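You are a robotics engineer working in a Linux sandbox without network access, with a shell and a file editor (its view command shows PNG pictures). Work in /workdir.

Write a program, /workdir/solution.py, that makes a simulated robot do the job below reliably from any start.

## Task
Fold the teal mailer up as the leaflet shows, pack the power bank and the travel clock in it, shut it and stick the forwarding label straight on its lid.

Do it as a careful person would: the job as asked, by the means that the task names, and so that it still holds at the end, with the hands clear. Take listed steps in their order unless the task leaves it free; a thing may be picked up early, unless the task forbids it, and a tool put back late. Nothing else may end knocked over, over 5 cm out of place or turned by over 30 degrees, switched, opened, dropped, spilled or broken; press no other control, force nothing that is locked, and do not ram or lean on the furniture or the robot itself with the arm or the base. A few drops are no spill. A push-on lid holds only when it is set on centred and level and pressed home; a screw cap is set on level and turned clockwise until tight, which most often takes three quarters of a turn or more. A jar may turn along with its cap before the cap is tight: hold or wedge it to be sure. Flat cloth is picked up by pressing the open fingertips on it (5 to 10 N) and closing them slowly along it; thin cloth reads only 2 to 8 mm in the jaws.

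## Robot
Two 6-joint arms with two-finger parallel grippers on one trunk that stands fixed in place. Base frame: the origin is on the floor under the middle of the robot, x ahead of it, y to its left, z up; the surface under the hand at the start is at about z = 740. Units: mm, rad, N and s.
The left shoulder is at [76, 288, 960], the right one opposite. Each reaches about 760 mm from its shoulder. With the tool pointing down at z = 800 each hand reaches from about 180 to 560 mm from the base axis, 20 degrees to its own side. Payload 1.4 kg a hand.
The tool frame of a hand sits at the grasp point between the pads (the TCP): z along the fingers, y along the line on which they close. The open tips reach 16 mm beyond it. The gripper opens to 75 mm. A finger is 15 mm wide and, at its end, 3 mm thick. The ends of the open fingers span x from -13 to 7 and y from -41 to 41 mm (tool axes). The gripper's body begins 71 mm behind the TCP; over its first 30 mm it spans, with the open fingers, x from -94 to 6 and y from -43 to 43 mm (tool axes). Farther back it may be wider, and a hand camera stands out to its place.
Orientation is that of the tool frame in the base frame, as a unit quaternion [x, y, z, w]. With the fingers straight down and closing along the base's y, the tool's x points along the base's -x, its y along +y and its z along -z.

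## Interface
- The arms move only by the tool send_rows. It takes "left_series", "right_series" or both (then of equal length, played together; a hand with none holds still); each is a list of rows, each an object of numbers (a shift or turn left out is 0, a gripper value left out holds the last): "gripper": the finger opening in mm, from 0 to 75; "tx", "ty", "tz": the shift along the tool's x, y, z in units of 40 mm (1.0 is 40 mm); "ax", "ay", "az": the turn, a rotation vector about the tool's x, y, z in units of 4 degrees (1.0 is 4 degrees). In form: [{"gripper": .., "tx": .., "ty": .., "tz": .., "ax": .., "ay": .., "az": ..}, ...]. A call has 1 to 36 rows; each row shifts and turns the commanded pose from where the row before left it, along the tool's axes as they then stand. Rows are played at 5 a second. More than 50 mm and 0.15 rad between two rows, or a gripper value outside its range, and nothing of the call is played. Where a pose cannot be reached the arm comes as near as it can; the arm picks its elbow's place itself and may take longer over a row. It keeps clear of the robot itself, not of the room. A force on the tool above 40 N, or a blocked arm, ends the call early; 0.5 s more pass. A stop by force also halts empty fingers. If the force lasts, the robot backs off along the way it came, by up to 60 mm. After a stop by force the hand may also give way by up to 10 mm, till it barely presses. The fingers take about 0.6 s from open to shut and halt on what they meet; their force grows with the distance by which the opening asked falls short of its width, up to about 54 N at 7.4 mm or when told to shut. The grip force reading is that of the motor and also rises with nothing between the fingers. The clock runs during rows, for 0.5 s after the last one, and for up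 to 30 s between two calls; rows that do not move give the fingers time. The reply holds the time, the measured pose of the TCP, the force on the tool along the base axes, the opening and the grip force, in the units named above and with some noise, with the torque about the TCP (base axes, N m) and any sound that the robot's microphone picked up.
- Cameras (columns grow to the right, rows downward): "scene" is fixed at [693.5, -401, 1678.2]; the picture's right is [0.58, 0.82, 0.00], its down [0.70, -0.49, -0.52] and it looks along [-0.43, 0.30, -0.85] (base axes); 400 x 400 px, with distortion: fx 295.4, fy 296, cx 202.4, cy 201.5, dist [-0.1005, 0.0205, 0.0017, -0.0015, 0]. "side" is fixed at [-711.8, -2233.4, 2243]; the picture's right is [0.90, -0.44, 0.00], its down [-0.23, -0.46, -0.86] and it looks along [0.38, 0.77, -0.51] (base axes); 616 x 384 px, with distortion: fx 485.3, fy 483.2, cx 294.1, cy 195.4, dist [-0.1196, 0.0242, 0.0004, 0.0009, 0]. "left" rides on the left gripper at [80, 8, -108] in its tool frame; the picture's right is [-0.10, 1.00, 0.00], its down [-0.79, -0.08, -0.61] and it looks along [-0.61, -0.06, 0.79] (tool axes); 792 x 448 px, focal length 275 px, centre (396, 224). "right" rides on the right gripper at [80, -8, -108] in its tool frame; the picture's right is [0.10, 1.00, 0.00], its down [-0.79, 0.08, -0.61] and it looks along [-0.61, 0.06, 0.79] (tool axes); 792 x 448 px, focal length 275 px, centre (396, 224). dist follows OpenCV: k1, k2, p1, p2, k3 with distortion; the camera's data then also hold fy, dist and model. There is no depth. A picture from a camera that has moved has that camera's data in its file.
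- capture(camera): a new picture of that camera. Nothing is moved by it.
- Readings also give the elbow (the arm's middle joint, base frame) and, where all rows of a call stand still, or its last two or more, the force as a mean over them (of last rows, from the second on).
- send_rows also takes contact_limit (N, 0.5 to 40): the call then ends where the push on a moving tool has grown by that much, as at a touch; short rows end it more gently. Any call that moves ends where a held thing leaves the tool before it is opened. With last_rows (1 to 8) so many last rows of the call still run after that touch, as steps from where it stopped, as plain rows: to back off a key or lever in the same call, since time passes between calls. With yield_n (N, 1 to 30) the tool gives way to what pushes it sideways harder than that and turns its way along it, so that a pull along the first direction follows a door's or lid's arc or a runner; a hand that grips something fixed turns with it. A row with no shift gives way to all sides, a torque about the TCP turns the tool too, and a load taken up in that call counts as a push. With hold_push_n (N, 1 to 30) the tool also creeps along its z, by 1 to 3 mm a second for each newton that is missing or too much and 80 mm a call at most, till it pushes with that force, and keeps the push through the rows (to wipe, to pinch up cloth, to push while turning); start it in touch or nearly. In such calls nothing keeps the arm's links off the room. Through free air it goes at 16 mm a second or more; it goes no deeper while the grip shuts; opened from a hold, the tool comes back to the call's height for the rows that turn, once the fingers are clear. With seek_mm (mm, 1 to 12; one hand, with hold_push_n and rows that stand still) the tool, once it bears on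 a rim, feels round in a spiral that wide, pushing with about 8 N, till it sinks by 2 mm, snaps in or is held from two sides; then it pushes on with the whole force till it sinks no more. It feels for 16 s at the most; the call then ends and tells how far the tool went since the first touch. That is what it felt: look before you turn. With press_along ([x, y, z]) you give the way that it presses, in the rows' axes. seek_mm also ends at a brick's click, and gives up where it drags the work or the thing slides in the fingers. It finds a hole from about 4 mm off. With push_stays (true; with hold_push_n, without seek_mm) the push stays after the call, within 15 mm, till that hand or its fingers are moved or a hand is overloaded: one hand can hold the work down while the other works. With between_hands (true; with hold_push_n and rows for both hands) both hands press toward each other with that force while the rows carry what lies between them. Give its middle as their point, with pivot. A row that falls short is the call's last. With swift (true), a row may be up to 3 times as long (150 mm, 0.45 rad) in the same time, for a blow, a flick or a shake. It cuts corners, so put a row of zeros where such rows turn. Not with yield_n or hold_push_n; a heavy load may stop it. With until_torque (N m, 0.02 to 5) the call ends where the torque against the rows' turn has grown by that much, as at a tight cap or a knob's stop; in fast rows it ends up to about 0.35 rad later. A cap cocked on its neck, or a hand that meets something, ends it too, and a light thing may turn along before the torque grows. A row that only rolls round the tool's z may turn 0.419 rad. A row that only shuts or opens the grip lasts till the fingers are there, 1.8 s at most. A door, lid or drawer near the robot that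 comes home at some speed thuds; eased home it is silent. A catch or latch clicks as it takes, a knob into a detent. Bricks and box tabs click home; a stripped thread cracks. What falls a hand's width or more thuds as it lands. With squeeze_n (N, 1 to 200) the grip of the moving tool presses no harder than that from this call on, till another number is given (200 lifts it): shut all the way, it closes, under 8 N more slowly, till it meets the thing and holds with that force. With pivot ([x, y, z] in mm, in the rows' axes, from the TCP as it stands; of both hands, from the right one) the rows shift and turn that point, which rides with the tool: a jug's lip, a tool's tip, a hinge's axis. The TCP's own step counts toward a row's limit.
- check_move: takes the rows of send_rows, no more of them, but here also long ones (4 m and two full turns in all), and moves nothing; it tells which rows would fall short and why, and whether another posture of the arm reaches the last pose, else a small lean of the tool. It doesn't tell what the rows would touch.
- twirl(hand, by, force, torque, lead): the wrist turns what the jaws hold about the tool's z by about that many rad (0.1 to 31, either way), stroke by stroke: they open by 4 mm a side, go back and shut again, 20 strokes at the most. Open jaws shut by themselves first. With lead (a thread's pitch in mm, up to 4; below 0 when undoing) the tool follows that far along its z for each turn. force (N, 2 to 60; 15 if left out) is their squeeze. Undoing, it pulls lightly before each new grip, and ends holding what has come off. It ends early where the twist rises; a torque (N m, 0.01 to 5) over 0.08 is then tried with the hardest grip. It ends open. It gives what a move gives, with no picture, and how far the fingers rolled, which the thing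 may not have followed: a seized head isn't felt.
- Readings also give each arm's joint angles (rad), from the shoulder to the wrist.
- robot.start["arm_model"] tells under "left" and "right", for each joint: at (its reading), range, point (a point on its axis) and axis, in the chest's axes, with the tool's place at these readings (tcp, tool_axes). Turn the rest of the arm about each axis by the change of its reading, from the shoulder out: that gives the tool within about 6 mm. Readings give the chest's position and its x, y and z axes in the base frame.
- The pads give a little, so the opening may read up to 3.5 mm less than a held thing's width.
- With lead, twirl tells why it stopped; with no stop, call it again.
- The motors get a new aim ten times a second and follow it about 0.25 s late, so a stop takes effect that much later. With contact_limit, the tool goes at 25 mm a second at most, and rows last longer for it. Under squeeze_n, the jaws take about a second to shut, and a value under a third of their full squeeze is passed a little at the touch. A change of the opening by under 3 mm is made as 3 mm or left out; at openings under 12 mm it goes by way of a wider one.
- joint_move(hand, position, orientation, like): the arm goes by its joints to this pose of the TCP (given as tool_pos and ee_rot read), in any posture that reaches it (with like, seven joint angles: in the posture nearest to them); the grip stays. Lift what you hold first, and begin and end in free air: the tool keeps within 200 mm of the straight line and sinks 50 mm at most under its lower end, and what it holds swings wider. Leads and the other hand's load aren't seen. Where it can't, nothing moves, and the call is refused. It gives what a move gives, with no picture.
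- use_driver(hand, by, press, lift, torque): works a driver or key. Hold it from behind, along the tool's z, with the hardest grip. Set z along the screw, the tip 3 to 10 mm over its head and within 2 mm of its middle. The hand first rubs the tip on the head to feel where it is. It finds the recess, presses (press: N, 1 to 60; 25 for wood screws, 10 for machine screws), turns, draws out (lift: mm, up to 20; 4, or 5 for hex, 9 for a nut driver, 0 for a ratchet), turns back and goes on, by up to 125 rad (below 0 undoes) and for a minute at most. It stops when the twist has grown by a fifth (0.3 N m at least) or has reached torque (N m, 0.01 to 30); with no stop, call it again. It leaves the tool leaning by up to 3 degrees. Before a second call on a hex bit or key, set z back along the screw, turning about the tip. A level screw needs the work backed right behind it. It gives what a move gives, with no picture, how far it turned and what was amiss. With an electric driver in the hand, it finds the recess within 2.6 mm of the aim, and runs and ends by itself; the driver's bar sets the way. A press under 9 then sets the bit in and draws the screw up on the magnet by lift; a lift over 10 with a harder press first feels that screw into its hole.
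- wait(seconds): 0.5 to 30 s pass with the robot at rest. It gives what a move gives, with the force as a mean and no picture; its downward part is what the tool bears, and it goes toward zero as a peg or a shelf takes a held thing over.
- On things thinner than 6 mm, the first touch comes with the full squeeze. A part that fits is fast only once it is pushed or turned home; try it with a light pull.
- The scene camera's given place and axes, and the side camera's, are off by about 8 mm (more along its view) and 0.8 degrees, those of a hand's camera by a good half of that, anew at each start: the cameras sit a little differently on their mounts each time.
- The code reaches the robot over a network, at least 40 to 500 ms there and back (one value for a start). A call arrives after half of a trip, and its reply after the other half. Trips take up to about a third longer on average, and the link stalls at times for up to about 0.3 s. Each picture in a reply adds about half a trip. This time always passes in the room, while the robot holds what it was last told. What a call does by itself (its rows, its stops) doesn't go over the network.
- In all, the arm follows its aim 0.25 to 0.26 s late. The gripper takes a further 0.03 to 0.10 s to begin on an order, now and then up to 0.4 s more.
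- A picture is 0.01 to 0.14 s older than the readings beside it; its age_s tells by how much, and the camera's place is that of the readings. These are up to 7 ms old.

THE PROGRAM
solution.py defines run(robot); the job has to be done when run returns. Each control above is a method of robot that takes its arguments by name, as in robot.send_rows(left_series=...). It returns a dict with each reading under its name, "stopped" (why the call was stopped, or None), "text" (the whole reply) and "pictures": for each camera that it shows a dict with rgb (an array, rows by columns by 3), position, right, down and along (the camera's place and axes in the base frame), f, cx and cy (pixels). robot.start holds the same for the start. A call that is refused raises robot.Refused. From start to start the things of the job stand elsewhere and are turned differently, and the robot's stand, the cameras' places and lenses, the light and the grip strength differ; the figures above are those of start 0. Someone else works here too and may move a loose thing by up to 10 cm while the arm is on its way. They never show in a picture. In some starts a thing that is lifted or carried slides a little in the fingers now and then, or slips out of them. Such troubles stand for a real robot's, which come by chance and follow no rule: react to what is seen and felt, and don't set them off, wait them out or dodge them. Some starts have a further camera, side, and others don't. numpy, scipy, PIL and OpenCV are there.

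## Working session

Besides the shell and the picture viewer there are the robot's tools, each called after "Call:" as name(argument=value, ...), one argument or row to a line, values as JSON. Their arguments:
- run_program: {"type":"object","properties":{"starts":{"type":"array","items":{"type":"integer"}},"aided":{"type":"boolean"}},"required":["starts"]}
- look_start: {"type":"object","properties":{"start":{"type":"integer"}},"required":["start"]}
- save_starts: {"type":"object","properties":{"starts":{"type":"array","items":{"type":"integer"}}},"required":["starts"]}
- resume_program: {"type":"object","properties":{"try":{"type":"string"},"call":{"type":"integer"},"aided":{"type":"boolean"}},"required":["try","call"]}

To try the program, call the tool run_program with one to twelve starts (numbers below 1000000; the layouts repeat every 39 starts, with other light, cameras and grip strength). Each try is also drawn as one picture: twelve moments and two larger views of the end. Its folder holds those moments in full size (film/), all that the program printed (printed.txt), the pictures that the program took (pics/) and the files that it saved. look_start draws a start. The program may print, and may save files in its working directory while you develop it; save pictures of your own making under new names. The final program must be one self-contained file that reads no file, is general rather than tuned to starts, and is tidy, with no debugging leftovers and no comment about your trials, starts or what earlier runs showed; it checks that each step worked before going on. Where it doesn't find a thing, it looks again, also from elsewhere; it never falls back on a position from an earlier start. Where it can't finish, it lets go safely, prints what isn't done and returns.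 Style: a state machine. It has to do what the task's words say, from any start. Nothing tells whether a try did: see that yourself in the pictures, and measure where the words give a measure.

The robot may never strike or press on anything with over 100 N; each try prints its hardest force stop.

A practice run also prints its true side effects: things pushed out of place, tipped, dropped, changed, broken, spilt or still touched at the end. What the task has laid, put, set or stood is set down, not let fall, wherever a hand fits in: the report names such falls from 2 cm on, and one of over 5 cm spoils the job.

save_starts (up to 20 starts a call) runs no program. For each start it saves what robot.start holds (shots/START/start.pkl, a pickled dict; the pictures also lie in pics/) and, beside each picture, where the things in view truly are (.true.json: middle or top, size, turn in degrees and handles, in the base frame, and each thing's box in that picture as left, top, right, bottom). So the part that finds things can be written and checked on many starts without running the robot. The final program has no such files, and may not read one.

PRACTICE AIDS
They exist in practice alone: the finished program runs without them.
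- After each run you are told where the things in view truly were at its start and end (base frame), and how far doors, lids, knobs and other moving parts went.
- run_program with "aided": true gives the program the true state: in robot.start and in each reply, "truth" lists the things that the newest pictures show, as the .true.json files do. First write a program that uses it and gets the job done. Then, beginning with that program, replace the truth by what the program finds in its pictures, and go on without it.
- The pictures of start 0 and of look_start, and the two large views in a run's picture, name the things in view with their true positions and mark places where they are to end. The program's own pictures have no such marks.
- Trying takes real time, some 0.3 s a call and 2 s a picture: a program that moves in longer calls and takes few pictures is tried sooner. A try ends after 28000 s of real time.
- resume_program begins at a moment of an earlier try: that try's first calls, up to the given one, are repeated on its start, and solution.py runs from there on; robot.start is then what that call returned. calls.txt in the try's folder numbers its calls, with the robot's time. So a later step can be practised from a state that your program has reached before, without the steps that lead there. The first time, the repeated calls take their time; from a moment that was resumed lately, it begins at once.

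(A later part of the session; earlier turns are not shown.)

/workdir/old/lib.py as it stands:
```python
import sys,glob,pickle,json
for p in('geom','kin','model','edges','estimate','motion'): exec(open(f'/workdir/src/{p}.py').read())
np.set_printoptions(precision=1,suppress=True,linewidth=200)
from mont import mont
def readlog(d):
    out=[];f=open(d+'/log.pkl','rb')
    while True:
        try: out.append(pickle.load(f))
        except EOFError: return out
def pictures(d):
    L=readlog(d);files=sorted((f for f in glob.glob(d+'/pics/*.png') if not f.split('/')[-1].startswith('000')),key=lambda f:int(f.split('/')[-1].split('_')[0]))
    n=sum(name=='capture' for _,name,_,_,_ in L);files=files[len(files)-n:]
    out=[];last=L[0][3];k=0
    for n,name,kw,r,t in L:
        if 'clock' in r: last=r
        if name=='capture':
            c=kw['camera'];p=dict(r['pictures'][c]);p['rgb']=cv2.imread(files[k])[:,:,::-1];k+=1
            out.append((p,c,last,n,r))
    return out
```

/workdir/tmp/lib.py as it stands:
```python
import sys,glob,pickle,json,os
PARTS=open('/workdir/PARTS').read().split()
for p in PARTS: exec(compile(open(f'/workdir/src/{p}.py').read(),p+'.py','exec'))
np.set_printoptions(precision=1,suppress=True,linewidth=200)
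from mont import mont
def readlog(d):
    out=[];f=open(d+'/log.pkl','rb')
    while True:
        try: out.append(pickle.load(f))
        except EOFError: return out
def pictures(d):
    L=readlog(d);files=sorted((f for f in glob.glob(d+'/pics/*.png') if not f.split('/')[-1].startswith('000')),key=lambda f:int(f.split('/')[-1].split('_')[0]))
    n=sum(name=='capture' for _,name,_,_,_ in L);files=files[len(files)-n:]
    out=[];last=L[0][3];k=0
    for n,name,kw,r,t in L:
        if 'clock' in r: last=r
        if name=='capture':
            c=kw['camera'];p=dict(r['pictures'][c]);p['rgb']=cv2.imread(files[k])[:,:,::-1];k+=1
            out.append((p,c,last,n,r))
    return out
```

```bash
cd /workdir; cat src/edges.py src/estimate.py src/body.py src/motion.py
```

```text
# ---------------------------------------------------------------- pictures

class View:
    """A picture with its lens, and the colour measures that tell card, table and gripper apart."""

    def __init__(self, picture):
        self.rgb = np.asarray(picture['rgb'])[..., :3]
        self.focal = np.array([picture['f'], picture.get('fy', picture['f'])], float)
        self.centre = np.array([picture['cx'], picture['cy']], float) - 0.5
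        axes = np.array([picture['right'], picture['down'], picture['along']], float).T
        self.stated = frame(orthonormal(axes), picture['position'])
        if 'dist' in picture:
            K = np.array([[self.focal[0], 0, self.centre[0]], [0, self.focal[1], self.centre[1]], [0, 0, 1]])
            self.rgb = cv2.undistort(np.ascontiguousarray(self.rgb), K, np.array(picture['dist'], float))
        smooth = cv2.GaussianBlur(self.rgb.astype(np.float32), (0, 0), 0.7)
        r, g, b = smooth[..., 0], smooth[..., 1], smooth[..., 2]
        self.teal = (g - r) / (g + r + 20)
        self.wood = (r - b) / (r + b + 40)
        self.red, self.green = r.copy(), g.copy()
        self.size = np.array(self.rgb.shape[1::-1])

    def project(self, points):
        """Pixels of points given in the camera's frame."""
        return points[..., :2] / np.maximum(points[..., 2:], 1.0) * self.focal + self.centre

    def rays(self, pixels):
        flat = (np.asarray(pixels, float) - self.centre) / self.focal
        return np.concatenate([flat, np.ones_like(flat[..., :1])], -1)

    def inside(self, pixels, margin=3):
        return ((pixels >= margin) & (pixels < self.size - margin)).all(-1)


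def sample(image, pixels):
    """Values of an image at a two-dimensional array of pixels."""
    pixels = np.clip(pixels, -1e4, 1e4).astype(np.float32)
    return cv2.remap(image, pixels[..., 0], pixels[..., 1], cv2.INTER_LINEAR, borderMode=cv2.BORDER_REPLICATE)


def peaks(strength, offsets):
    """Place and height of each row's highest peak, to a fraction of a step."""
    rows = np.arange(len(strength))
    k = np.clip(strength.argmax(1), 1, strength.shape[1] - 2)
    a, b, c = strength[rows, k - 1], strength[rows, k], strength[rows, k + 1]
    shift = np.clip(0.5 * (a - c) / np.minimum(a - 2 * b + c, -1e-6), -1, 1)
    return offsets[k] + shift * (offsets[1] - offsets[0]), b


def fingertip_pixels(views):
    """The two open fingertips in a hand's pictures: the only things that stay dark in all of them."""
    liveliness = [2.0 * v.rgb.max(-1) - v.rgb.min(-1) for v in views]
    image = cv2.GaussianBlur(np.percentile(liveliness, 70, axis=0).astype(np.float32), (0, 0), 0.6)
    image = cv2.resize(image[140:260, 270:522], None, fx=4, fy=4, interpolation=cv2.INTER_LINEAR)
    tips = []
    for start in (0, 504):
        half = image[:, start:start + 504]
        dark, bright = np.percentile(half[-60:], 10), np.median(half[:160])
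        count, labels, stats, _ = cv2.connectedComponentsWithStats((half < (dark + bright) / 2).astype(np.uint8))
        if count < 2:
            return None
        rows, columns = np.nonzero(labels == 1 + stats[1:, cv2.CC_STAT_AREA].argmax())
        cap = rows < rows.min() + 8
        tips.append(((columns[cap].mean() + start + 0.5) / 4 + 269.5, rows.min() / 4 + 139.5))
    return np.array(tips)


# ---------------------------------------------------------------- what is believed about arms and mailer

TIP = np.array([6.0, 39.2, 15.0])


class Shot:
    """A hand camera's picture with the motor angles at which it was taken."""

    def __init__(self, hand, view, q, load, lean, slack=1.0):
        self.hand, self.view, self.q, self.load, self.lean, self.slack = hand, view, q, load, lean, slack
        self.camera = None


class Edges:
    """Places in one picture at which edges of the card were found."""

    def __init__(self, shot, points, owner, normal, found, weight, sought):
        self.shot, self.points, self.owner, self.normal = shot, points, owner, normal
        self.found, self.weight, self.sought = found, weight, sought
        self.miss = np.zeros(len(points))


class Belief:
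    """One Gaussian over both arms' error terms, the mailer's place and its crease angles."""
    ARM = {'left': slice(0, ArmModel.SIZE), 'right': slice(ArmModel.SIZE, 2 * ArmModel.SIZE)}
    PLACE = slice(2 * ArmModel.SIZE, 2 * ArmModel.SIZE + 6)
    SHAPE = slice(PLACE.stop, PLACE.stop + BLANK.count)
    SIZE = SHAPE.stop
    WOBBLE = np.array([0.7, 0.7, 0.7, 0.2, 0.2, 0.2])

    def __init__(self, models):
        self.models = models
        self.mean = np.r_[ArmModel.MEAN, ArmModel.MEAN, 400, 0, TABLE_Z + CARD / 2, 0, 0, -90, np.zeros(BLANK.count)]
        self.cov = np.diag(np.r_[ArmModel.SPREAD, ArmModel.SPREAD, 30, 30, 0.05, 0.02, 0.02, 8,
                                 np.full(BLANK.count, 0.02)] ** 2)

    def box(self, mean=None):
        place = (self.mean if mean is None else mean)[self.PLACE]
        return frame(rot_z(place[5]) @ rot_exp(np.radians([place[3], place[4], 0])), place[:3])

    @property
    def shape(self):
        return self.mean[self.SHAPE]

    def angle(self, name):
        return self.shape[BLANK.index[name]]

    def doubt(self, name):
        i = self.SHAPE.start + BLANK.index[name]
        return np.sqrt(self.cov[i, i])

    def reset(self, i, value, spread):
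        self.cov[i, :] = self.cov[:, i] = 0
        self.cov[i, i], self.mean[i] = spread ** 2, value

    def expect(self, name, angle, spread):
        self.reset(self.SHAPE.start + BLANK.index[name], angle, spread)

    def put(self, x, y, yaw, shift, twist):
        for k, value, spread in ((0, x, shift), (1, y, shift), (5, yaw, twist)):
            self.reset(self.PLACE.start + k, value, spread)

    def loosen(self, shift, twist):
        for k, spread in ((0, shift), (1, shift), (5, twist)):
            self.cov[self.PLACE.start + k, self.PLACE.start + k] += spread ** 2

    def publish(self):
        for hand in HANDS:
            self.models[hand].terms = self.mean[self.ARM[hand]].copy()

    def see_fingertips(self, hand, view, pixels):
        """Fix the camera's place on the hand from where it sees the open fingertips."""
        model, part = self.models[hand], self.ARM[hand]
        tips = np.array([TIP * (1, -1, 1), TIP])

        def pixels_at(terms):
            return view.project(apply(inverse(model.true_mount(terms)), tips)).ravel()
        mean = self.mean.copy()
        for _ in range(4):
            now = pixels_at(mean[part])
            H = np.zeros((4, self.SIZE))
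            for k in range(24, 30):
                H[:, part.start + k] = (pixels_at(mean[part] + 0.01 * np.eye(ArmModel.SIZE)[k]) - now) / 0.01
            gain = self.cov @ H.T @ np.linalg.inv(H @ self.cov @ H.T + 0.3 ** 2 * np.eye(4))
            mean = self.mean + gain @ (pixels.ravel() - now + H @ (mean - self.mean))
        if np.abs(pixels_at(mean[part]) - pixels.ravel()).max() > 1.5:
            return False
        self.mean, self.cov = mean, self.cov - gain @ H @ self.cov
        self.publish()
        return True

    def camera(self, shot, mean, wobble):
        C, J = self.models[shot.hand].camera(mean[self.ARM[shot.hand]], shot.q, shot.load, shot.lean)
        return frame(rot_exp(np.radians(wobble[3:])) @ C[:3, :3], C[:3, 3] + wobble[:3]), J

    def find_edges(self, shot, C, mean, reach):
        """Seek the card's outline across each edge that the camera should see, within reach pixels."""
        view, frames = shot.view, BLANK.frames(mean[self.SHAPE])
        to_camera = inverse(C) @ self.box(mean)
        eye = inverse(to_camera)[:3, 3]
        R, t = frames[BLANK.owner, :3, :3], frames[BLANK.owner, :3, 3]
        middle, along, outward = (np.einsum('nij,nj->ni', R, v) for v in (BLANK.edge, BLANK.along, BLANK.outward))
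        middle, face = middle + t, R[:, :, 2]
        sight = middle - eye
        distance = np.linalg.norm(sight, axis=1)
        across = cross(along, sight)
        across /= np.linalg.norm(across, axis=1)[:, None] + 1e-9
        across *= np.where((across * outward).sum(1) < 0, -1, 1)[:, None]
        lift = np.sign((across * face).sum(1)) * CARD / 2
        rim = middle + lift[:, None] * face
        seen = apply(to_camera, rim)
        pixels = view.project(seen)
        keep = (seen[:, 2] > 20) & view.inside(pixels, 6) & (np.abs((along * sight).sum(1)) < 0.97 * distance)
        step = (distance / view.focal[0])[:, None] * across
        hits = BLANK.cast(frames, eye, middle - 0.5 * outward)
        keep &= ~(hits < 1 - 4.0 / distance).any(0)
        for pixels_out in (2.0, 5.0):
            keep &= ~np.isfinite(BLANK.cast(frames, eye, rim + pixels_out * step)).any(0)
        chosen = np.flatnonzero(keep)
        if len(chosen) < 5:
            return None
        pixels = pixels[chosen]
        tangent = view.project(apply(to_camera, (rim + along)[chosen])) - pixels
        normal = np.c_[tangent[:, 1], -tangent[:, 0]] / (np.linalg.norm(tangent, axis=1)[:, None] + 1e-9)
        normal *= np.sign(((view.project(apply(to_camera, (rim + step)[chosen])) - pixels) * normal).sum(1))[:, None]
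        offsets = np.arange(-reach - 4, reach + 4.01, 0.5)
        line = pixels[:, None] + offsets[None, :, None] * normal[:, None]
        teal, wood, red = sample(view.teal, line), sample(view.wood, line), sample(view.red, line)
        rise = (red[:, 9:-7] - red[:, 7:-9]) * ((teal[:, :-16] > 0.12) & (wood[:, 16:] > 0.08))
        offsets = offsets[8:-8]
        shift, height = peaks(rise * np.exp(-(offsets / reach) ** 2 / 4), offsets)
        good = height > 4
        points = BLANK.edge[chosen] + lift[chosen, None] * (0, 0, 1)
        return Edges(shot, points[good], BLANK.owner[chosen][good], normal[good],
                     (pixels + shift[:, None] * normal)[good], np.ones(good.sum()), len(chosen))

    def linearise(self, edges, C, camera_jacobian, mean):
        """Pixel misses of the found edges, and their change with the state and with the picture's wobble."""
        view, box = edges.shot.view, self.box(mean)
        frames = box @ BLANK.frames(mean[self.SHAPE])
        world = np.einsum('nij,nj->ni', frames[edges.owner, :3, :3], edges.points) + frames[edges.owner, :3, 3]
        seen = apply(inverse(C), world)
        seen[:, 2] = np.maximum(seen[:, 2], 5.0)
        edges.miss = ((edges.found - view.project(seen)) * edges.normal).sum(1)
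        scaled = edges.normal * view.focal / seen[:, 2:]
        pull = np.c_[scaled, -(scaled * seen[:, :2]).sum(1) / seen[:, 2]] @ C[:3, :3].T
        by_camera = -np.c_[pull, cross(world - C[:3, 3], pull)]
        J = np.zeros((len(world), self.SIZE))
        J[:, self.ARM[edges.shot.hand]] = by_camera @ camera_jacobian
        box_axes = np.c_[box[:3, :2], (0, 0, 1)]
        J[:, self.PLACE] = np.c_[pull, np.radians(cross(world - box[:3, 3], pull) @ box_axes)]
        axes = np.einsum('kij,kj->ki', frames[:, :3, :3], BLANK.axis)
        pivots = np.einsum('kij,kj->ki', frames[:, :3, :3], BLANK.pivot) + frames[:, :3, 3]
        swing = cross(world, pull) @ axes.T - pull @ cross(axes, pivots).T
        J[:, self.SHAPE] = np.radians(swing) * BLANK.carries[:, edges.owner].T
        J[:, self.SHAPE.start] = 0
        return J, by_camera * np.r_[1, 1, 1, np.radians([1, 1, 1])]

    def fit(self, shots, reaches=(14, 9, 6, 4, 3), start=None):
        """Fit the pictures. Gives the mean, covariance and edges; the belief itself is left as it is."""
        size = self.SIZE + 6 * len(shots)
        prior = np.r_[self.mean, np.zeros(size - self.SIZE)]
        knowledge = np.zeros((size, size))
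        knowledge[:self.SIZE, :self.SIZE] = np.linalg.inv(self.cov)
        wobbles = [slice(self.SIZE + 6 * i, self.SIZE + 6 * i + 6) for i in range(len(shots))]
        for shot, part in zip(shots, wobbles):
            knowledge[part, part] = np.diag((shot.slack * self.WOBBLE) ** -2)
        x = prior.copy()
        if start is not None:
            x[:self.SIZE] = start
        for reach in reaches:
            found = [self.find_edges(shot, self.camera(shot, x, x[part])[0], x, reach)
                     for shot, part in zip(shots, wobbles)]
            for _ in range(3):
                H, g = knowledge.copy(), knowledge @ (prior - x)
                for shot, part, edges in zip(shots, wobbles, found):
                    shot.camera, camera_jacobian = self.camera(shot, x, x[part])
                    if edges is None or not len(edges.points):
                        continue
                    J = np.zeros((len(edges.points), size))
                    J[:, :self.SIZE], J[:, part] = self.linearise(edges, shot.camera, camera_jacobian, x)
                    noise = 0.3 * reach
                    weight = edges.weight / noise ** 2 / (1 + (edges.miss / noise) ** 2)
                    H += J.T @ (J * weight[:, None])
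                    g += J.T @ (edges.miss * weight)
                x = x + np.linalg.solve(H, g)
        return x[:self.SIZE], np.linalg.inv(H)[:self.SIZE, :self.SIZE], [e for e in found if e is not None]

    def adopt(self, mean, cov):
        self.mean, self.cov = mean.copy(), (cov + cov.T) / 2
        self.publish()


# ---------------------------------------------------------------- the arms' bulk, as balls

class Bulk:
    """Balls that cover an arm: the two fingers, the hand with its camera, the wrist, forearm and upper arm."""
    FINGER = np.array([(-2, 1.5, 13, 3), (3, 1.5, 13, 3), (-8, 3, 4, 4.5), (2, 3, 4, 4.5), (-17, 4, -7, 6), (-7, 4, -7, 6),
                       (3, 4, -7, 6), (-28, 6, -21, 8), (-13, 6, -21, 8), (3, 6, -21, 8), (-42, 8, -37, 10),
                       (-20, 8, -37, 10), (3, 9, -37, 11), (-80, 10, -55, 12), (-58, 10, -52, 13), (-36, 10, -54, 13),
                       (-15, 10, -54, 13), (4, 10, -54, 13)])
    PALM = np.array([(x, y, -77, 17) for x in (-82, -55, -30, -6) for y in (-30, 0, 30)]
                    + [(-44, 0, z, 31) for z in (-105, -130, -155, -180)] + [(-83, 0, -98, 16)]
                    + [(x, 0, -123, 6) for x in (-5, 8, 21, 34, 47, 60)] + [(83, 0, -120, 21)])
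    HAND = np.r_[FINGER, FINGER * (1, -1, 1, 1), PALM]
    FINGERS = 2 * len(FINGER)
    SPREAD = np.r_[np.repeat([0.5, -0.5], len(FINGER)), np.zeros(len(PALM))][:, None] * Y
    RADII = np.r_[HAND[:, 3], 36, 38, 32, 38, 38, np.full(7, 36), np.full(5, 48)]
    LOWER = len(RADII) - 12
    AT_WORK = np.r_[np.maximum(0, 16 + 0.17 * (HAND[:, 2] - 16)), np.zeros(len(RADII) - len(HAND))]
    LARGE = np.flatnonzero(RADII >= 6)

    @classmethod
    def centres(cls, links, opening):
        T, points, axes = links
        local = cls.HAND[:, :3] + np.asarray(opening, float)[..., None, None] * cls.SPREAD
        shoulder, elbow, knuckle, motor = (points[..., [i], :] for i in (1, 2, 3, 4))
        wrist, hinge = apply(T, WRIST)[..., None, :], axes[..., [3], :]
        crook = elbow + 60 * unit(cross(hinge, elbow - knuckle) + 0.245 * (knuckle - elbow))
        return np.concatenate([
            local @ np.swapaxes(T[..., :3, :3], -1, -2) + T[..., None, :3, 3],
            wrist + np.c_[[45, 72]] * unit(motor - wrist), (knuckle + motor) / 2, knuckle + np.c_[[15, -15]] * hinge,
            crook + np.c_[np.linspace(0, 0.86, 7)] * (knuckle - crook),
            shoulder + np.c_[np.linspace(0.2, 1, 5)] * (elbow - shoulder)], -2)

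    @classmethod
    def between(cls, a, b):
        """The gap from each ball of an arm (.., ball, 3) to another arm in any of its poses."""
        b = b[..., cls.LARGE, :].reshape(-1, 3)
        squared = (a ** 2).sum(-1)[..., None] + (b ** 2).sum(-1) - 2 * a @ b.T
        radii = np.resize(cls.RADII[cls.LARGE], len(b))
        return (np.sqrt(np.maximum(squared, 0)) - radii).min(-1) - cls.RADII


class Block:
    """A thing in the way, as a box with a frame and half sizes."""

    def __init__(self, pose, half):
        self.pose, self.half = pose, np.array(half, float)

    def gaps(self, points):
        return np.linalg.norm(np.maximum(np.abs(apply(inverse(self.pose), points)) - self.half, 0), axis=-1)


STAND = Block(frame(None, (0, 0, 805)), (156, 417, 45))


# ---------------------------------------------------------------- moving the arms

TIP_END = np.array([0.0, 0.0, 16.0])
WIDE = 75.0


class Arm:
    """One arm: its readings, the pose last commanded, and commands that make up for the joints' friction."""
    FRICTION = np.radians([0.33, 1.1, 0.65, 0.45, 0.62, 0.45])

    def __init__(self, hand, start):
        self.hand = hand
        chest = frame(orthonormal(np.array(start['chest axes']).T), start['chest position'])
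        self.chain = Chain(start['arm_model'][hand], chest, SIDE[hand])
        self.model = ArmModel(self.chain)
        self.read(start)
        self.resync()
        self.opening = min(self.width, WIDE)

    def read(self, reply):
        self.stated = frame(Rotation.from_quat(reply[self.hand + '_ee_rot']).as_matrix(), reply[self.hand + '_tool_pos'])
        self.q = self.chain.refine(self.stated, np.array(reply[self.hand + '_joint angles'])[JOINTS])
        self.width = reply[self.hand + '_grip_width']
        self.force = np.array(reply[self.hand + '_contact_force'])

    def resync(self):
        self.command, self.q_command = self.stated.copy(), self.q.copy()

    @property
    def lean(self):
        """Which way each joint is being urged, from -1 to 1."""
        return np.clip((self.q_command - self.q) / self.FRICTION, -1, 1)

    @property
    def tool(self):
        return self.model.links(self.q, self.lean)[0]

    @property
    def balls(self):
        """The arm where it is, and where the robot takes its command to put it."""
        return np.array([Bulk.centres(links, self.width)
                         for links in (self.model.links(self.q), self.chain.forward(self.q_command))])

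    def joint_path(self, frames):
        path, margin = self.model.solve(frames)
        if margin.min() < -4:
            raise Setback(f'the {self.hand} arm cannot reach that far')
        return path

    def commands(self, path, forces=None, point=TIP_END):
        """Commands that lead each joint by its friction along a path, and bear with forces at a tool point."""
        lead, last, out = self.lean * self.FRICTION, self.q, []
        for q in path:
            lead = np.clip(lead + 12 * (q - last), -self.FRICTION, self.FRICTION)
            out.append(q + lead)
            last = q
        return np.array(out) + (0 if forces is None else self.model.strain(path, forces, point))

    def even(self, commands, openings):
        """Commands with their openings, and steps put in wherever one would be too long for a row."""
        commands = np.clip(commands, *(self.chain.limits + (0.004, -0.004)).T)
        openings = np.broadcast_to(self.opening if openings is None else openings, len(commands))
        joints = np.r_[[self.q_command], commands]
        frames, out = self.chain.forward(joints)[0], []
        for i, opening in enumerate(openings):
            distance, angle = apart(frames[i], frames[i + 1])
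            count = int(np.ceil(max(distance / 44, angle / 7.6, 1e-6)))
            out += [(q, opening) for q in np.linspace(joints[i], joints[i + 1], count + 1)[1:]]
        return out

    def rows(self, steps):
        rows = []
        for q, opening in steps:
            T = self.chain.forward(q)[0]
            step = inverse(self.command) @ T
            values = np.r_[step[:3, 3] / 40, np.degrees(rot_log(step[:3, :3])) / 4]
            rows.append(dict(zip(('tx', 'ty', 'tz', 'ax', 'ay', 'az'), map(float, values))))
            if opening != self.opening:
                rows[-1]['gripper'] = self.opening = float(np.clip(opening, 0, WIDE))
            self.command, self.q_command = T, q
        return rows


class Rig:
    """Both arms and the robot that plays their rows."""

    def __init__(self, robot):
        self.robot, self.heard, self.slips = robot, '', 0
        self.arms = {hand: Arm(hand, robot.start) for hand in HANDS}

    def play(self, moves, rest=0, **options):
        """Play commands and openings, given per hand. A stop is a setback unless a contact limit asks for one."""
        steps = {hand: self.arms[hand].even(*move) for hand, move in moves.items()}
        length = max(map(len, steps.values())) + rest
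        steps = {hand: some + [some[-1]] * (length - len(some)) for hand, some in steps.items()}
        for first in range(0, length, 36):
            series = {hand + '_series': self.arms[hand].rows(some[first:first + 36]) for hand, some in steps.items()}
            reply = self.robot.send_rows(**series, **options)
            self.heard += ''.join(line for line in reply['text'].splitlines() if 'sound' in line)
            for arm in self.arms.values():
                arm.read(reply)
            if not reply['stopped'] and 'short by' not in reply['text']:
                continue
            left = {hand: ([arm.q_command], None) for hand, arm in self.arms.items()}
            for arm in self.arms.values():
                arm.resync()
            slip = re.search(r'row (\d+).*left the tool', reply['text'])
            if slip:
                self.slips += 1
                first = min(first + int(slip[1]), length - 1)
                left.update({hand: tuple(zip(*some[first:])) for hand, some in steps.items()})
                return self.play(left, **options)
            if 'contact_limit' in options:
                return False
            raise Setback(f"a move ended early: {reply['stopped'] or 'it fell short'}")
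        return True

    def along(self, hand, goals, openings=None, forces=None, point=TIP_END, step=15.0, angle=5.0):
        """Commands and openings for a path through goals; openings and forces are given at the goals."""
        arm = self.arms[hand]
        goals = np.reshape(goals, (-1, 4, 4))
        pieces = [densify(a, [b], step, angle, point) for a, b in zip([arm.tool, *goals], goals)]
        ends = np.cumsum([len(piece) for piece in pieces]) - 1
        rows = np.arange(ends[-1] + 1)
        if openings is not None:
            openings = np.interp(rows, ends, np.broadcast_to(openings, len(goals)))
        if forces is not None:
            forces = np.array([np.interp(rows, ends, part) for part in np.broadcast_to(forces, (len(goals), 3)).T]).T
        return arm.commands(arm.joint_path(np.concatenate(pieces)), forces, point), openings

    def move(self, hand, goals, openings=None, forces=None, point=TIP_END, step=15.0, angle=5.0, **options):
        return self.play({hand: self.along(hand, goals, openings, forces, point, step, angle)}, **options)

    def grip(self, hand, opening, rest=2, **options):
        """Work the fingers alone. Gives the width that they come to."""
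        arm = self.arms[hand]
        self.play({hand: ([arm.q_command], opening)}, rest, **options)
        return arm.width

    def settle(self, hand, goal, point=TIP_END, tolerance=1.2):
        """Work off what the soft joints leave between the tool and its goal."""
        arm = self.arms[hand]
        for _ in range(3):
            if apart(arm.tool, goal, point)[0] < tolerance:
                break
            error = arm.joint_path(goal) - arm.q
            urge, need = arm.q_command - arm.q, np.sign(error) * arm.FRICTION
            slipping = np.sign(error) * (urge - need) > -0.3 * arm.FRICTION
            urge = np.where(np.abs(error) > np.radians(0.08), np.where(slipping, urge, need) + error, urge)
            self.play({hand: ([arm.q + urge], None)}, rest=2)

    def shot(self, hand, slack=1.0):
        arm = self.arms[hand]
        view = View(self.robot.capture(camera=hand)['pictures'][hand])
        q = arm.chain.refine(view.stated @ inverse(arm.model.mount), arm.q)
        return Shot(hand, view, q, arm.model.load(q), arm.lean, slack)
```

```bash
cd /workdir; cat src/plan.py src/strokes.py
```

```text
# ---------------------------------------------------------------- choosing strokes and routes

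class Leg:
    """Part of a stroke: tool poses in the box frame, with the opening, push and mailer's shape at each."""

    def __init__(self, poses, opening, shape, point=TIP_END, touches=(), press=0.0, way=-UP):
        self.poses, self.point = poses, np.reshape(point, (-1, 3))[0]
        count = poses.shape[:-2]
        self.openings, self.shape = np.broadcast_to(opening, count), shape
        self.touches = np.isin(BLANK.names, touches)
        self.forces = np.broadcast_to(press, count)[..., None] * way


class Family:
    """A kind of stroke: a function that gives its cost and named legs, and the values to try for its arguments."""

    def __init__(self, build, **values):
        self.build, self.names = build, list(values)
        self.rows = np.array(list(itertools.product(*values.values())), float)

    def poses(self, shape):
        cost, legs = self.build(shape, **{name: self.rows[:, [i]] for i, name in enumerate(self.names)})
        poses = [np.broadcast_to(leg.poses, (len(self.rows),) + leg.poses.shape[-3:]) for leg in legs.values()]
        return np.broadcast_to(cost, (len(self.rows), 1))[:, 0], np.concatenate(poses, 1)


class Stroke:
    """One member of a family, for one hand."""

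    def __init__(self, family, row, hand, shape):
        self.family, self.hand = family, hand
        self.values = dict(zip(family.names, family.rows[row, :, None]))
        self.margin, self.balls = 0.0, None
        self.reshape(shape)

    def reshape(self, shape):
        cost, self.legs = self.family.build(shape, **self.values)
        self.cost = float(np.sum(cost))

    @property
    def score(self):
        return min(self.margin, Planner.AMPLE) - self.cost


class Planner:
    """Knows what is in the way, and finds strokes and routes that keep clear of it."""
    AMPLE, BERTH, APART = 14.0, 28.0, 14.0

    def __init__(self, arms, belief):
        self.arms, self.belief = arms, belief
        self.blocks = {'stand': STAND}
        self.random = np.random.default_rng(0)

    def room_gaps(self, balls, ignore=()):
        gaps = balls[..., 2] - TABLE_Z
        for name, block in self.blocks.items():
            if name not in ignore:
                gaps = np.minimum(gaps, np.where(np.arange(len(Bulk.RADII)) < Bulk.LOWER, block.gaps(balls), np.inf))
        return gaps - Bulk.RADII

    def rate(self, stroke, box, ignore=()):
        """The least room that a stroke has, to things (mm) or to the joints' limits (degrees)."""
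        arm, margins, swept = self.arms[stroke.hand], [], []
        for leg in stroke.legs.values():
            q, spare = arm.model.solve(box @ leg.poses, exact=False)
            urged = q + arm.model.strain(q, rotate(box[:3, :3], leg.forces), leg.point)
            balls, commanded = (Bulk.centres(links, leg.openings) for links in (arm.model.links(q), arm.chain.forward(urged)))
            card = BLANK.gaps(box @ BLANK.frames(leg.shape), balls) - Bulk.RADII
            card[:, leg.touches, :Bulk.FINGERS] = np.inf
            gaps = np.minimum(card.min(1), self.room_gaps(balls, ignore)) + Bulk.AT_WORK
            margins += [spare.min(), arm.model.spare(urged).min() + 4, gaps.min(), self.body_gap(commanded).min(),
                        50 - np.degrees(np.abs(np.diff(q, axis=0)).max(initial=0))]
            swept.append([balls, commanded])
        stroke.margin, stroke.balls = min(margins), np.concatenate(swept, 1)

    @staticmethod
    def body_gap(commanded):
        """The room left before the robot would refuse a command as too near its own stand."""
        return (STAND.gaps(commanded) - Bulk.RADII)[..., :Bulk.LOWER].min(-1) - 12

    def strokes(self, families, box, shape, hands=HANDS, count=1, limit=150, ignore=(), least=0):
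        """The best strokes of some families, the best first."""
        promising = []
        for family in families:
            cost, poses = family.poses(shape)
            for hand in hands:
                spare = self.arms[hand].model.solve(box @ poses, exact=False)[1].min(1)
                bound = np.minimum(spare, self.AMPLE) - cost
                promising += [(bound[row], family, row, hand) for row in np.flatnonzero(spare > 0)]
        promising.sort(key=lambda entry: -entry[0])
        found = []
        for bound, family, row, hand in promising[:limit]:
            if len(found) >= count and found[count - 1].score >= bound:
                break
            stroke = Stroke(family, row, hand, shape)
            self.rate(stroke, box, ignore)
            if stroke.margin > least:
                found = sorted(found + [stroke], key=lambda s: -s.score)
        return found[:count]

    def pair(self, works, holds, box, shape):
        """The best stroke for one hand together with a hold for the other, and their score."""
        best = None, None, -np.inf
        for hand in HANDS:
            workers = self.strokes(works, box, shape, [hand], count=10)
            if not workers:
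                continue
            shapes = np.concatenate([np.reshape(leg.shape, (-1, BLANK.count)) for leg in workers[0].legs.values()])
            panels = box @ BLANK.frames(shapes)
            for hold in self.strokes(holds, box, shape, [OTHER[hand]], count=60):
                pressed = hold.balls[:, -1]
                card = BLANK.gaps(panels, pressed[0]) - Bulk.RADII + Bulk.AT_WORK
                card[:, hold.legs['press'].touches, :Bulk.FINGERS] = np.inf
                for work in workers:
                    margin, cost = min(work.margin, hold.margin, card.min(), self.AMPLE), work.cost + hold.cost
                    if margin > 0 and margin - cost > best[2]:
                        margin = min(margin, min(map(np.min, map(Bulk.between, pressed, work.balls))) - self.APART)
                        if margin > 0 and margin - cost > best[2]:
                            best = work, hold, margin - cost
        return best

    def route(self, hand, goal, opening):
        """Joint angles by way of which the hand gets to a frame, clear of everything."""
        arm, others = self.arms[hand], self.arms[OTHER[hand]].balls
        panels = self.belief.box() @ BLANK.frames(self.belief.shape)

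        def gaps(q):
            balls, commanded = (Bulk.centres(links, opening) for links in (arm.model.links(q), arm.chain.forward(q)))
            card = BLANK.gaps(panels, balls).min(-2) - Bulk.RADII
            arms = np.minimum(Bulk.between(balls, others[0]), Bulk.between(commanded, others[1]))
            return np.minimum(np.min([card, self.room_gaps(balls), arms], (0, -1)), self.body_gap(commanded) + 12)

        def length(a, b):
            return np.linalg.norm((a - b) * (400, 400, 330, 230, 180, 110), axis=-1)
        ends = np.array([arm.q, arm.joint_path(goal)])
        end_gaps = gaps(ends)

        def clear(q):
            allowed = np.min([gap + 0.2 * length(q, end) for gap, end in zip(end_gaps, ends)], 0)
            return gaps(q) > np.minimum(self.BERTH, allowed) - 3
        backed = [frame(None, up * UP) @ T @ frame(None, -back * UP) for T in (arm.tool, goal)
                  for back, up in ((40, 0), (90, 0), (0, 40), (0, 90), (60, 60), (30, 150))]
        backed, spare = arm.model.solve(np.array(backed), exact=False)
        about = ends[0] + self.random.uniform(-0.2, 1.2, (90, 1)) * (ends[1] - ends[0])
        about += self.random.normal((0, -0.25, 0, -0.1, 0, 0), (0.3, 0.3, 0.25, 0.4, 0.3, 0.4), (90, 6))
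        nodes = np.r_[backed[spare > 0], np.clip(about, *(arm.chain.limits + (0.15, -0.15)).T)]
        nodes = np.r_[ends, nodes[clear(nodes)]]
        costs, checked = length(nodes[:, None], nodes) + 40, set()
        for _ in range(400):
            before = csgraph.dijkstra(csr_matrix(costs), indices=1, return_predecessors=True)[1]
            if before[0] < 0:
                break
            way = [0]
            while way[-1] != 1:
                way.append(before[way[-1]])
            for a, b in zip(way, way[1:]):
                if (a, b) not in checked and not clear(np.linspace(nodes[a], nodes[b], int(costs[a, b] / 14))).all():
                    costs[a, b] = costs[b, a] = 0
                    break
                checked.add((a, b))
            else:
                return self.paced(nodes[way], length)
        raise Setback(f'the {hand} hand has no free way')

    @staticmethod
    def paced(corners, length):
        """Rows along straight lines of joint angles, slow at the corners."""
        rows = []
        for a, b in zip(corners, corners[1:]):
            t = np.linspace(0, 1, int(length(a, b) / 32) + 3)[1:, None]
            rows.append(a + (b - a) * (t - 0.7 * np.sin(2 * np.pi * t) / (2 * np.pi)))
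        return np.concatenate(rows)


# ---------------------------------------------------------------- strokes
#
# Most strokes are laid out in a crease's frame: x out along the unfolded panel, y along the crease, z the way
# it folds. The fingers close across the crease. 'side' is the end of the crease that the camera faces, 'lean'
# tilts the hand toward its camera, 'roll' tilts it the way the panel folds.

LENGTH = {'front': FRONT_END - FLOOR_Y, 'front_ear': 50.6, 'back_ear': 50.6, 'wing': 53.0, 'inner': INNER_END - INNER_X, 'tuck': TUCK_END - TUCK_Y}


def across(side, lean, roll):
    return rot_y(-roll) @ pointing(-UP, vectors(0, side, 0)) @ rot_y(-lean)


def fingertip(lean, offset=0.0):
    """The tool point that touches first when the hand leans; offset picks a finger."""
    return vectors(np.clip(0.4 * lean, -4, 4), offset, 16)


def pinch_stroke(name, push=14, length=None, gap=6, inward=0.2):
    """One fingertip pins the card behind a crease, the other catches the flap's edge, and the hand rolls it up."""
    length = length or LENGTH[name.rstrip('RL')]
    inside = WIDE - length - gap

    def build(shape, side, lean, roll, along):
        crease, start = BLANK.crease(name, shape), shape[BLANK.index[name]]
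        touches = (name, BLANK.names[BLANK.parent[BLANK.index[name]]])

        def leg(rolls, heights, opening, angles, press=0.0, inward=0.0):
            point = fingertip(lean, -side * opening / 2)
            poses = crease @ placed(across(side, lean, rolls), vectors(-inside, along, heights), point)
            return Leg(poses, opening, BLANK.changed(shape, **{name: angles}), fingertip(lean, -side * 28), touches,
                       push * press, -UP - inward * crease[:3, 0])
        steps = np.array([0.5, 1, 1, 0.7, 0.4])
        return 0.05 * np.abs(lean - 10) + 0.25 * (55 - roll), {
            'near': leg(-2.4, np.array([55, 9]), WIDE, start),
            'press': leg(-2.4, np.array([5, 1, -2, -2, 0, 0, 0]), WIDE, start, np.array([0, 0, 0, 0, 0.3, 0.65, 1])),
            'shut': leg(-2.4, np.array([0]), length + inside, start, 1, inward),
            'roll': leg(roll * steps, 0, length + inside - 2, 45 * steps, 1, inward),
            'open': leg(0.4 * roll, np.array([0]), WIDE, 20, 0.7),
            'leave': leg(roll * np.array([0.4, 0.2]), np.array([25, 60]), WIDE, 20)}
    return build


def hold_stroke(panels, at):
    """Both open fingertips press flat panels to the table."""
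    def build(shape, x, y, facing, lean, opening=50.0):
        R = rot_z(facing) @ across(1, lean, 0)
        shape = BLANK.changed(shape, **dict.fromkeys(panels, 0.0))

        def leg(heights, press):
            poses = placed(R, vectors(at[0] + x, at[1] + y, heights), fingertip(lean))
            return Leg(poses, opening, shape, fingertip(lean), panels, press)
        return 0.04 * np.abs(lean - 10), {
            'near': leg(np.array([50, 12]), 0), 'press': leg(np.array([4, 0, 0, 0]), np.array([0, 4, 8, 10]))}
    return build


def held(name, lean, side, along, depth, angles):
    """The tool's frame, in a crease's frame, with a flap between its fingers."""
    reach = LENGTH[name.rstrip('RL')] - depth
    return placed(across(side, lean, angles - 90), vectors(reach * cos(angles), along, reach * sin(angles)), fingertip(lean))


def bite_legs(name, shape, side, lean, along, slope, aloft=False):
    """The fingers come down a slope, one under a raised flap and one over it, and shut. Also gives their depth."""
    length, crease, start = LENGTH[name.rstrip('RL')], BLANK.crease(name, shape), shape[BLANK.index[name]]
    R, point = across(side, lean, slope - 90), fingertip(lean)
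    depth = 22.0 if aloft else np.minimum(24, (length * sin(start) - 4.0) / sin(slope))
    opening = 54.0 if aloft else 36.0
    aside = opening / 2 - (6 if aloft else np.clip((start - 10) / 4, 2, 16))
    u = length * cos(start) - depth * cos(slope) - aside * sin(slope)
    z = length * sin(start) - depth * sin(slope) + aside * cos(slope)
    way = np.array([60, 34])
    outside = (u + way * cos(slope), z + way * sin(slope)) if start > 30 or aloft else (u + 26, z + np.array([40, 0]))
    return depth, {
        'near': Leg(crease @ placed(R, vectors(outside[0], along, outside[1]), point), opening, shape),
        'in': Leg(crease @ placed(R, vectors(u, along, z), point), opening, shape, touches=(name,)),
        'shut': Leg(crease @ held(name, lean, side, along, depth, slope), 0.0, shape, touches=(name,))}


def wall_stroke(ear, end=156, rest=92, aloft=False, push=16):
    """A hand takes an ear by its faces, and by it folds the ear's wall right over and back upright."""
    wall = ear.split('_')[0]

    def build(shape, side, lean, along, slope, middle, last):
        depth, legs = bite_legs(ear, shape, side, lean, along, slope, aloft)

        def leg(angles, opening=0.0, back=0.0, press=0.0):
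            bends = middle + np.where(angles < 90, slope - middle, 1.1 * (middle - last)) * cos(angles)
            poses = BLANK.crease(ear, BLANK.changed(shape, **{wall: angles})) @ held(ear, lean, side, along, depth, bends)
            return Leg(poses @ frame(None, -np.reshape(back, (-1, 1)) * UP), opening,
                       BLANK.changed(shape, **{wall: angles, ear: bends}), touches=(ear,), press=press)
        legs.update(over=leg(np.linspace(14, end, 10), press=np.linspace(1, 4, 10)),
                    iron=leg(np.full(3, end), press=push * np.array([0.5, 0.8, 1])),
                    back=leg(np.linspace(end - 16, rest, 4), press=np.linspace(5, 1, 4)),
                    leave=leg(np.array([rest, rest]), 36.0, [15, 50]))
        return 0.08 * np.abs(slope - 35) + 0.05 * np.abs(last), legs
    return build


def flap_stroke(name, end=154, push=16):
    """A hand takes a raised flap by its faces, folds it right over and brings it back upright."""
    def build(shape, side, lean, along, slope):
        depth, legs = bite_legs(name, shape, side, lean, along, slope)

        def leg(angles, opening=0.0, back=0.0, press=0.0):
            poses = BLANK.crease(name, shape) @ held(name, lean, side, along, depth, angles)
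            return Leg(poses @ frame(None, -np.reshape(back, (-1, 1)) * UP), opening,
                       BLANK.changed(shape, **{name: angles}), touches=(name,), press=press)
        legs.update(over=leg(np.linspace(70, end, 6), press=np.linspace(1, 4, 6)),
                    iron=leg(np.full(3, end), press=push * np.array([0.5, 0.8, 1])),
                    back=leg(np.linspace(end - 16, 92, 4), press=np.linspace(5, 1, 4)),
                    leave=leg(np.array([90, 90]), 36.0, [15, 50]))
        return 0.08 * np.abs(slope - 35) + 0.05 * np.abs(lean), legs
    return build


def clamp_stroke(name, push=7.0):
    """A hand takes a standing panel by its faces."""
    def build(shape, side, lean, along):
        grip = BLANK.crease(name, shape) @ held(name, lean, side, along, 24, shape[BLANK.index[name]])

        def leg(back, opening, press=0.0):
            return Leg(grip @ frame(None, -np.reshape(back, (-1, 1)) * UP), opening, shape, touches=(name,), press=press)
        return 0.05 * np.abs(lean - 10), {
            'near': leg([70, 42], 30.0), 'in': leg([0], 30.0), 'press': leg([0], 0.0, push)}
    return build


def poke_stroke(name, radius, push, end=158, sink=0.0):
    """The shut fingertips push a flap right over, and let it come back."""
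    point = np.array([0, 0, 12.0])

    def build(shape, up, along, lean, twist, first, last):
        crease, start = BLANK.crease(name, shape), shape[BLANK.index[name]]

        def leg(angles, gap, press=0.0, back=0.0):
            slopes = first + (last - first) * np.clip(angles / 130, 0, 1)
            R = across(up, lean, slopes - 90) @ rot_z(twist)
            place = vectors(radius * cos(angles) + gap * sin(angles), along, radius * sin(angles) - gap * cos(angles))
            way = rotate(crease[:3, :3], vectors(-sin(angles), 0, cos(angles))) - sink * np.clip(angles / 45 - 1.5, 0, 1)[:, None] * UP
            poses = crease @ placed(R, place, point) @ frame(None, -np.reshape(back, (-1, 1)) * UP)
            return Leg(poses, 0.0, BLANK.changed(shape, **{name: angles}), point, (name,), press, way)
        over, back = np.linspace(start, end, 9), np.linspace(end - 18, 78, 4)
        return 0.05 * np.abs(first + 35) + 0.04 * np.abs(last - 45) + 0.06 * np.abs(lean - 35), {
            'near': leg(np.array([start, start]), np.array([20, 14]), back=[45, 0]),
            'over': leg(over, 6, push * np.clip((over - start) / 25, 0, 1)),
            'back': leg(back, 6, push * (back - 78) / 70),
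            'leave': leg(np.array([78, 78]), 14, back=[5, 55])}
    return build


def roll_stroke(end, moment=160.0):
    """One fingertip rolls a side up and over; the other finger backs the outer wall, and the two shut on it."""
    panels = [name + end for name in ('outer', 'top', 'inner')]

    def build(shape, side, lean, along, first):
        crease = BLANK.crease(panels[0], shape)

        def leg(outer, top, inner, radius, slopes, load=0.0, drag=0.0, back=0.0, opening=None):
            outer, top, inner, radius, slopes = (np.asarray(v, float) for v in (outer, top, inner, radius, slopes))
            shapes, flap = BLANK.changed(shape, **dict(zip(panels, (outer, top, inner)))), outer + top + inner
            u = WALL * cos(outer) + 7 * cos(outer + top) + radius * cos(flap) + 3 * sin(flap)
            z = WALL * sin(outer) + 7 * sin(outer + top) + radius * sin(flap) - 3 * cos(flap)
            if opening is None:
                opening = np.where(flap > 140, (6 - u) / sin(slopes), np.clip(z - 25, 4, 50))
            point = fingertip(lean, -side * opening / 2)
            poses = crease @ placed(across(side, lean, slopes - 90), vectors(u, along, z), point)
            lever = np.where(top > 25, radius + 7 * (inner < 20), np.hypot(u, z))
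            way = vectors(-sin(flap) * (flap < 180), 0, cos(flap)) + drag * vectors(cos(flap), 0, sin(flap))
            return Leg(poses @ frame(None, -np.reshape(back, (-1, 1)) * UP), opening, shapes, fingertip(lean), panels,
                       load * moment / lever, rotate(crease[:3, :3], way))
        rise = np.array([12, 24, 38, 52, 66, 80, 90, 90])
        return 0.06 * np.abs(lean - 20) + 0.2 * np.abs(first - 35), {
            'near': leg([5, 5], 0, 0, 44, first, back=[70, 30]),
            'up': leg(rise, [0, 0, 2, 4, 6, 7, 8, 30], [0, 0, 2, 4, 6, 6, 6, 8], [44, 44, 44, 42, 40, 38, 36, 34],
                      first + (58 - first) * np.clip(rise / 45 - 1, 0, 1), load=1),
            'over': leg(90, [50, 70, 88, 90], [10, 12, 16, 32], 33, [58, 62, 68, 74], load=1),
            'down': leg(90, 90, [48, 62, 74], [36, 40, 44], [82, 90, 90], load=1, drag=1),
            'shut': leg(90, 90, [88], 48, 90),
            'leave': leg([90, 90], 90, 88, 48, 90, back=[0, 75], opening=30.0)}
    return build


def ear_clamp(ear, push=7.0, upright=88.0):
    """A hand takes a folded ear from above, and by it holds the ear's wall upright."""
    wall = ear.split('_')[0]
    up = 1 if ear in ('back_earR', 'front_earL') else -1

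    def build(shape, lean, depth):
        def leg(shape, back, opening, press=0.0):
            grip = held(ear, lean - 90, -up, up * (FLOOR_Y + 27), depth, shape[BLANK.index[ear]])
            poses = BLANK.crease(ear, shape) @ grip @ frame(None, -np.reshape(back, (-1, 1)) * UP)
            return Leg(poses, opening, shape, touches=('front_ear' + ear[-1], 'back_ear' + ear[-1]), press=press)
        return 0.05 * np.abs(lean - 25), {
            'near': leg(shape, [85, 50], 36.0), 'in': leg(shape, [0], 36.0),
            'press': leg(BLANK.changed(shape, **{wall: upright, ear: 90.0}), [0], 0.0, push)}
    return build


def nudge_stroke(end, radius=125.0, upright=95.0):
    """The shut fingertips push the back wall upright, from behind a wing."""
    point, s = np.array([0, 0, 12.0]), 1 if end == 'R' else -1

    def build(shape, lean, slope, twist):
        crease, start = BLANK.crease('back', shape), shape[BLANK.index['back']]

        def leg(angles, gap, back=0.0):
            angles = np.asarray(angles, float)
            place = vectors(radius * cos(angles) + gap * sin(angles), -s * 108, radius * sin(angles) - gap * cos(angles))
            poses = crease @ placed(across(-s, lean, slope - 90) @ rot_z(twist), place, point)
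            return Leg(poses @ frame(None, -np.reshape(back, (-1, 1)) * UP), 0.0, BLANK.changed(shape, back=angles),
                       point, ('wing' + end,))
        return 0.05 * np.abs(slope - 50), {
            'near': leg([start, start], 20, [50, 0]), 'push': leg(np.linspace(start, upright, 4), 6),
            'leave': leg([84, 84], 20, [0, 50])}
    return build
```

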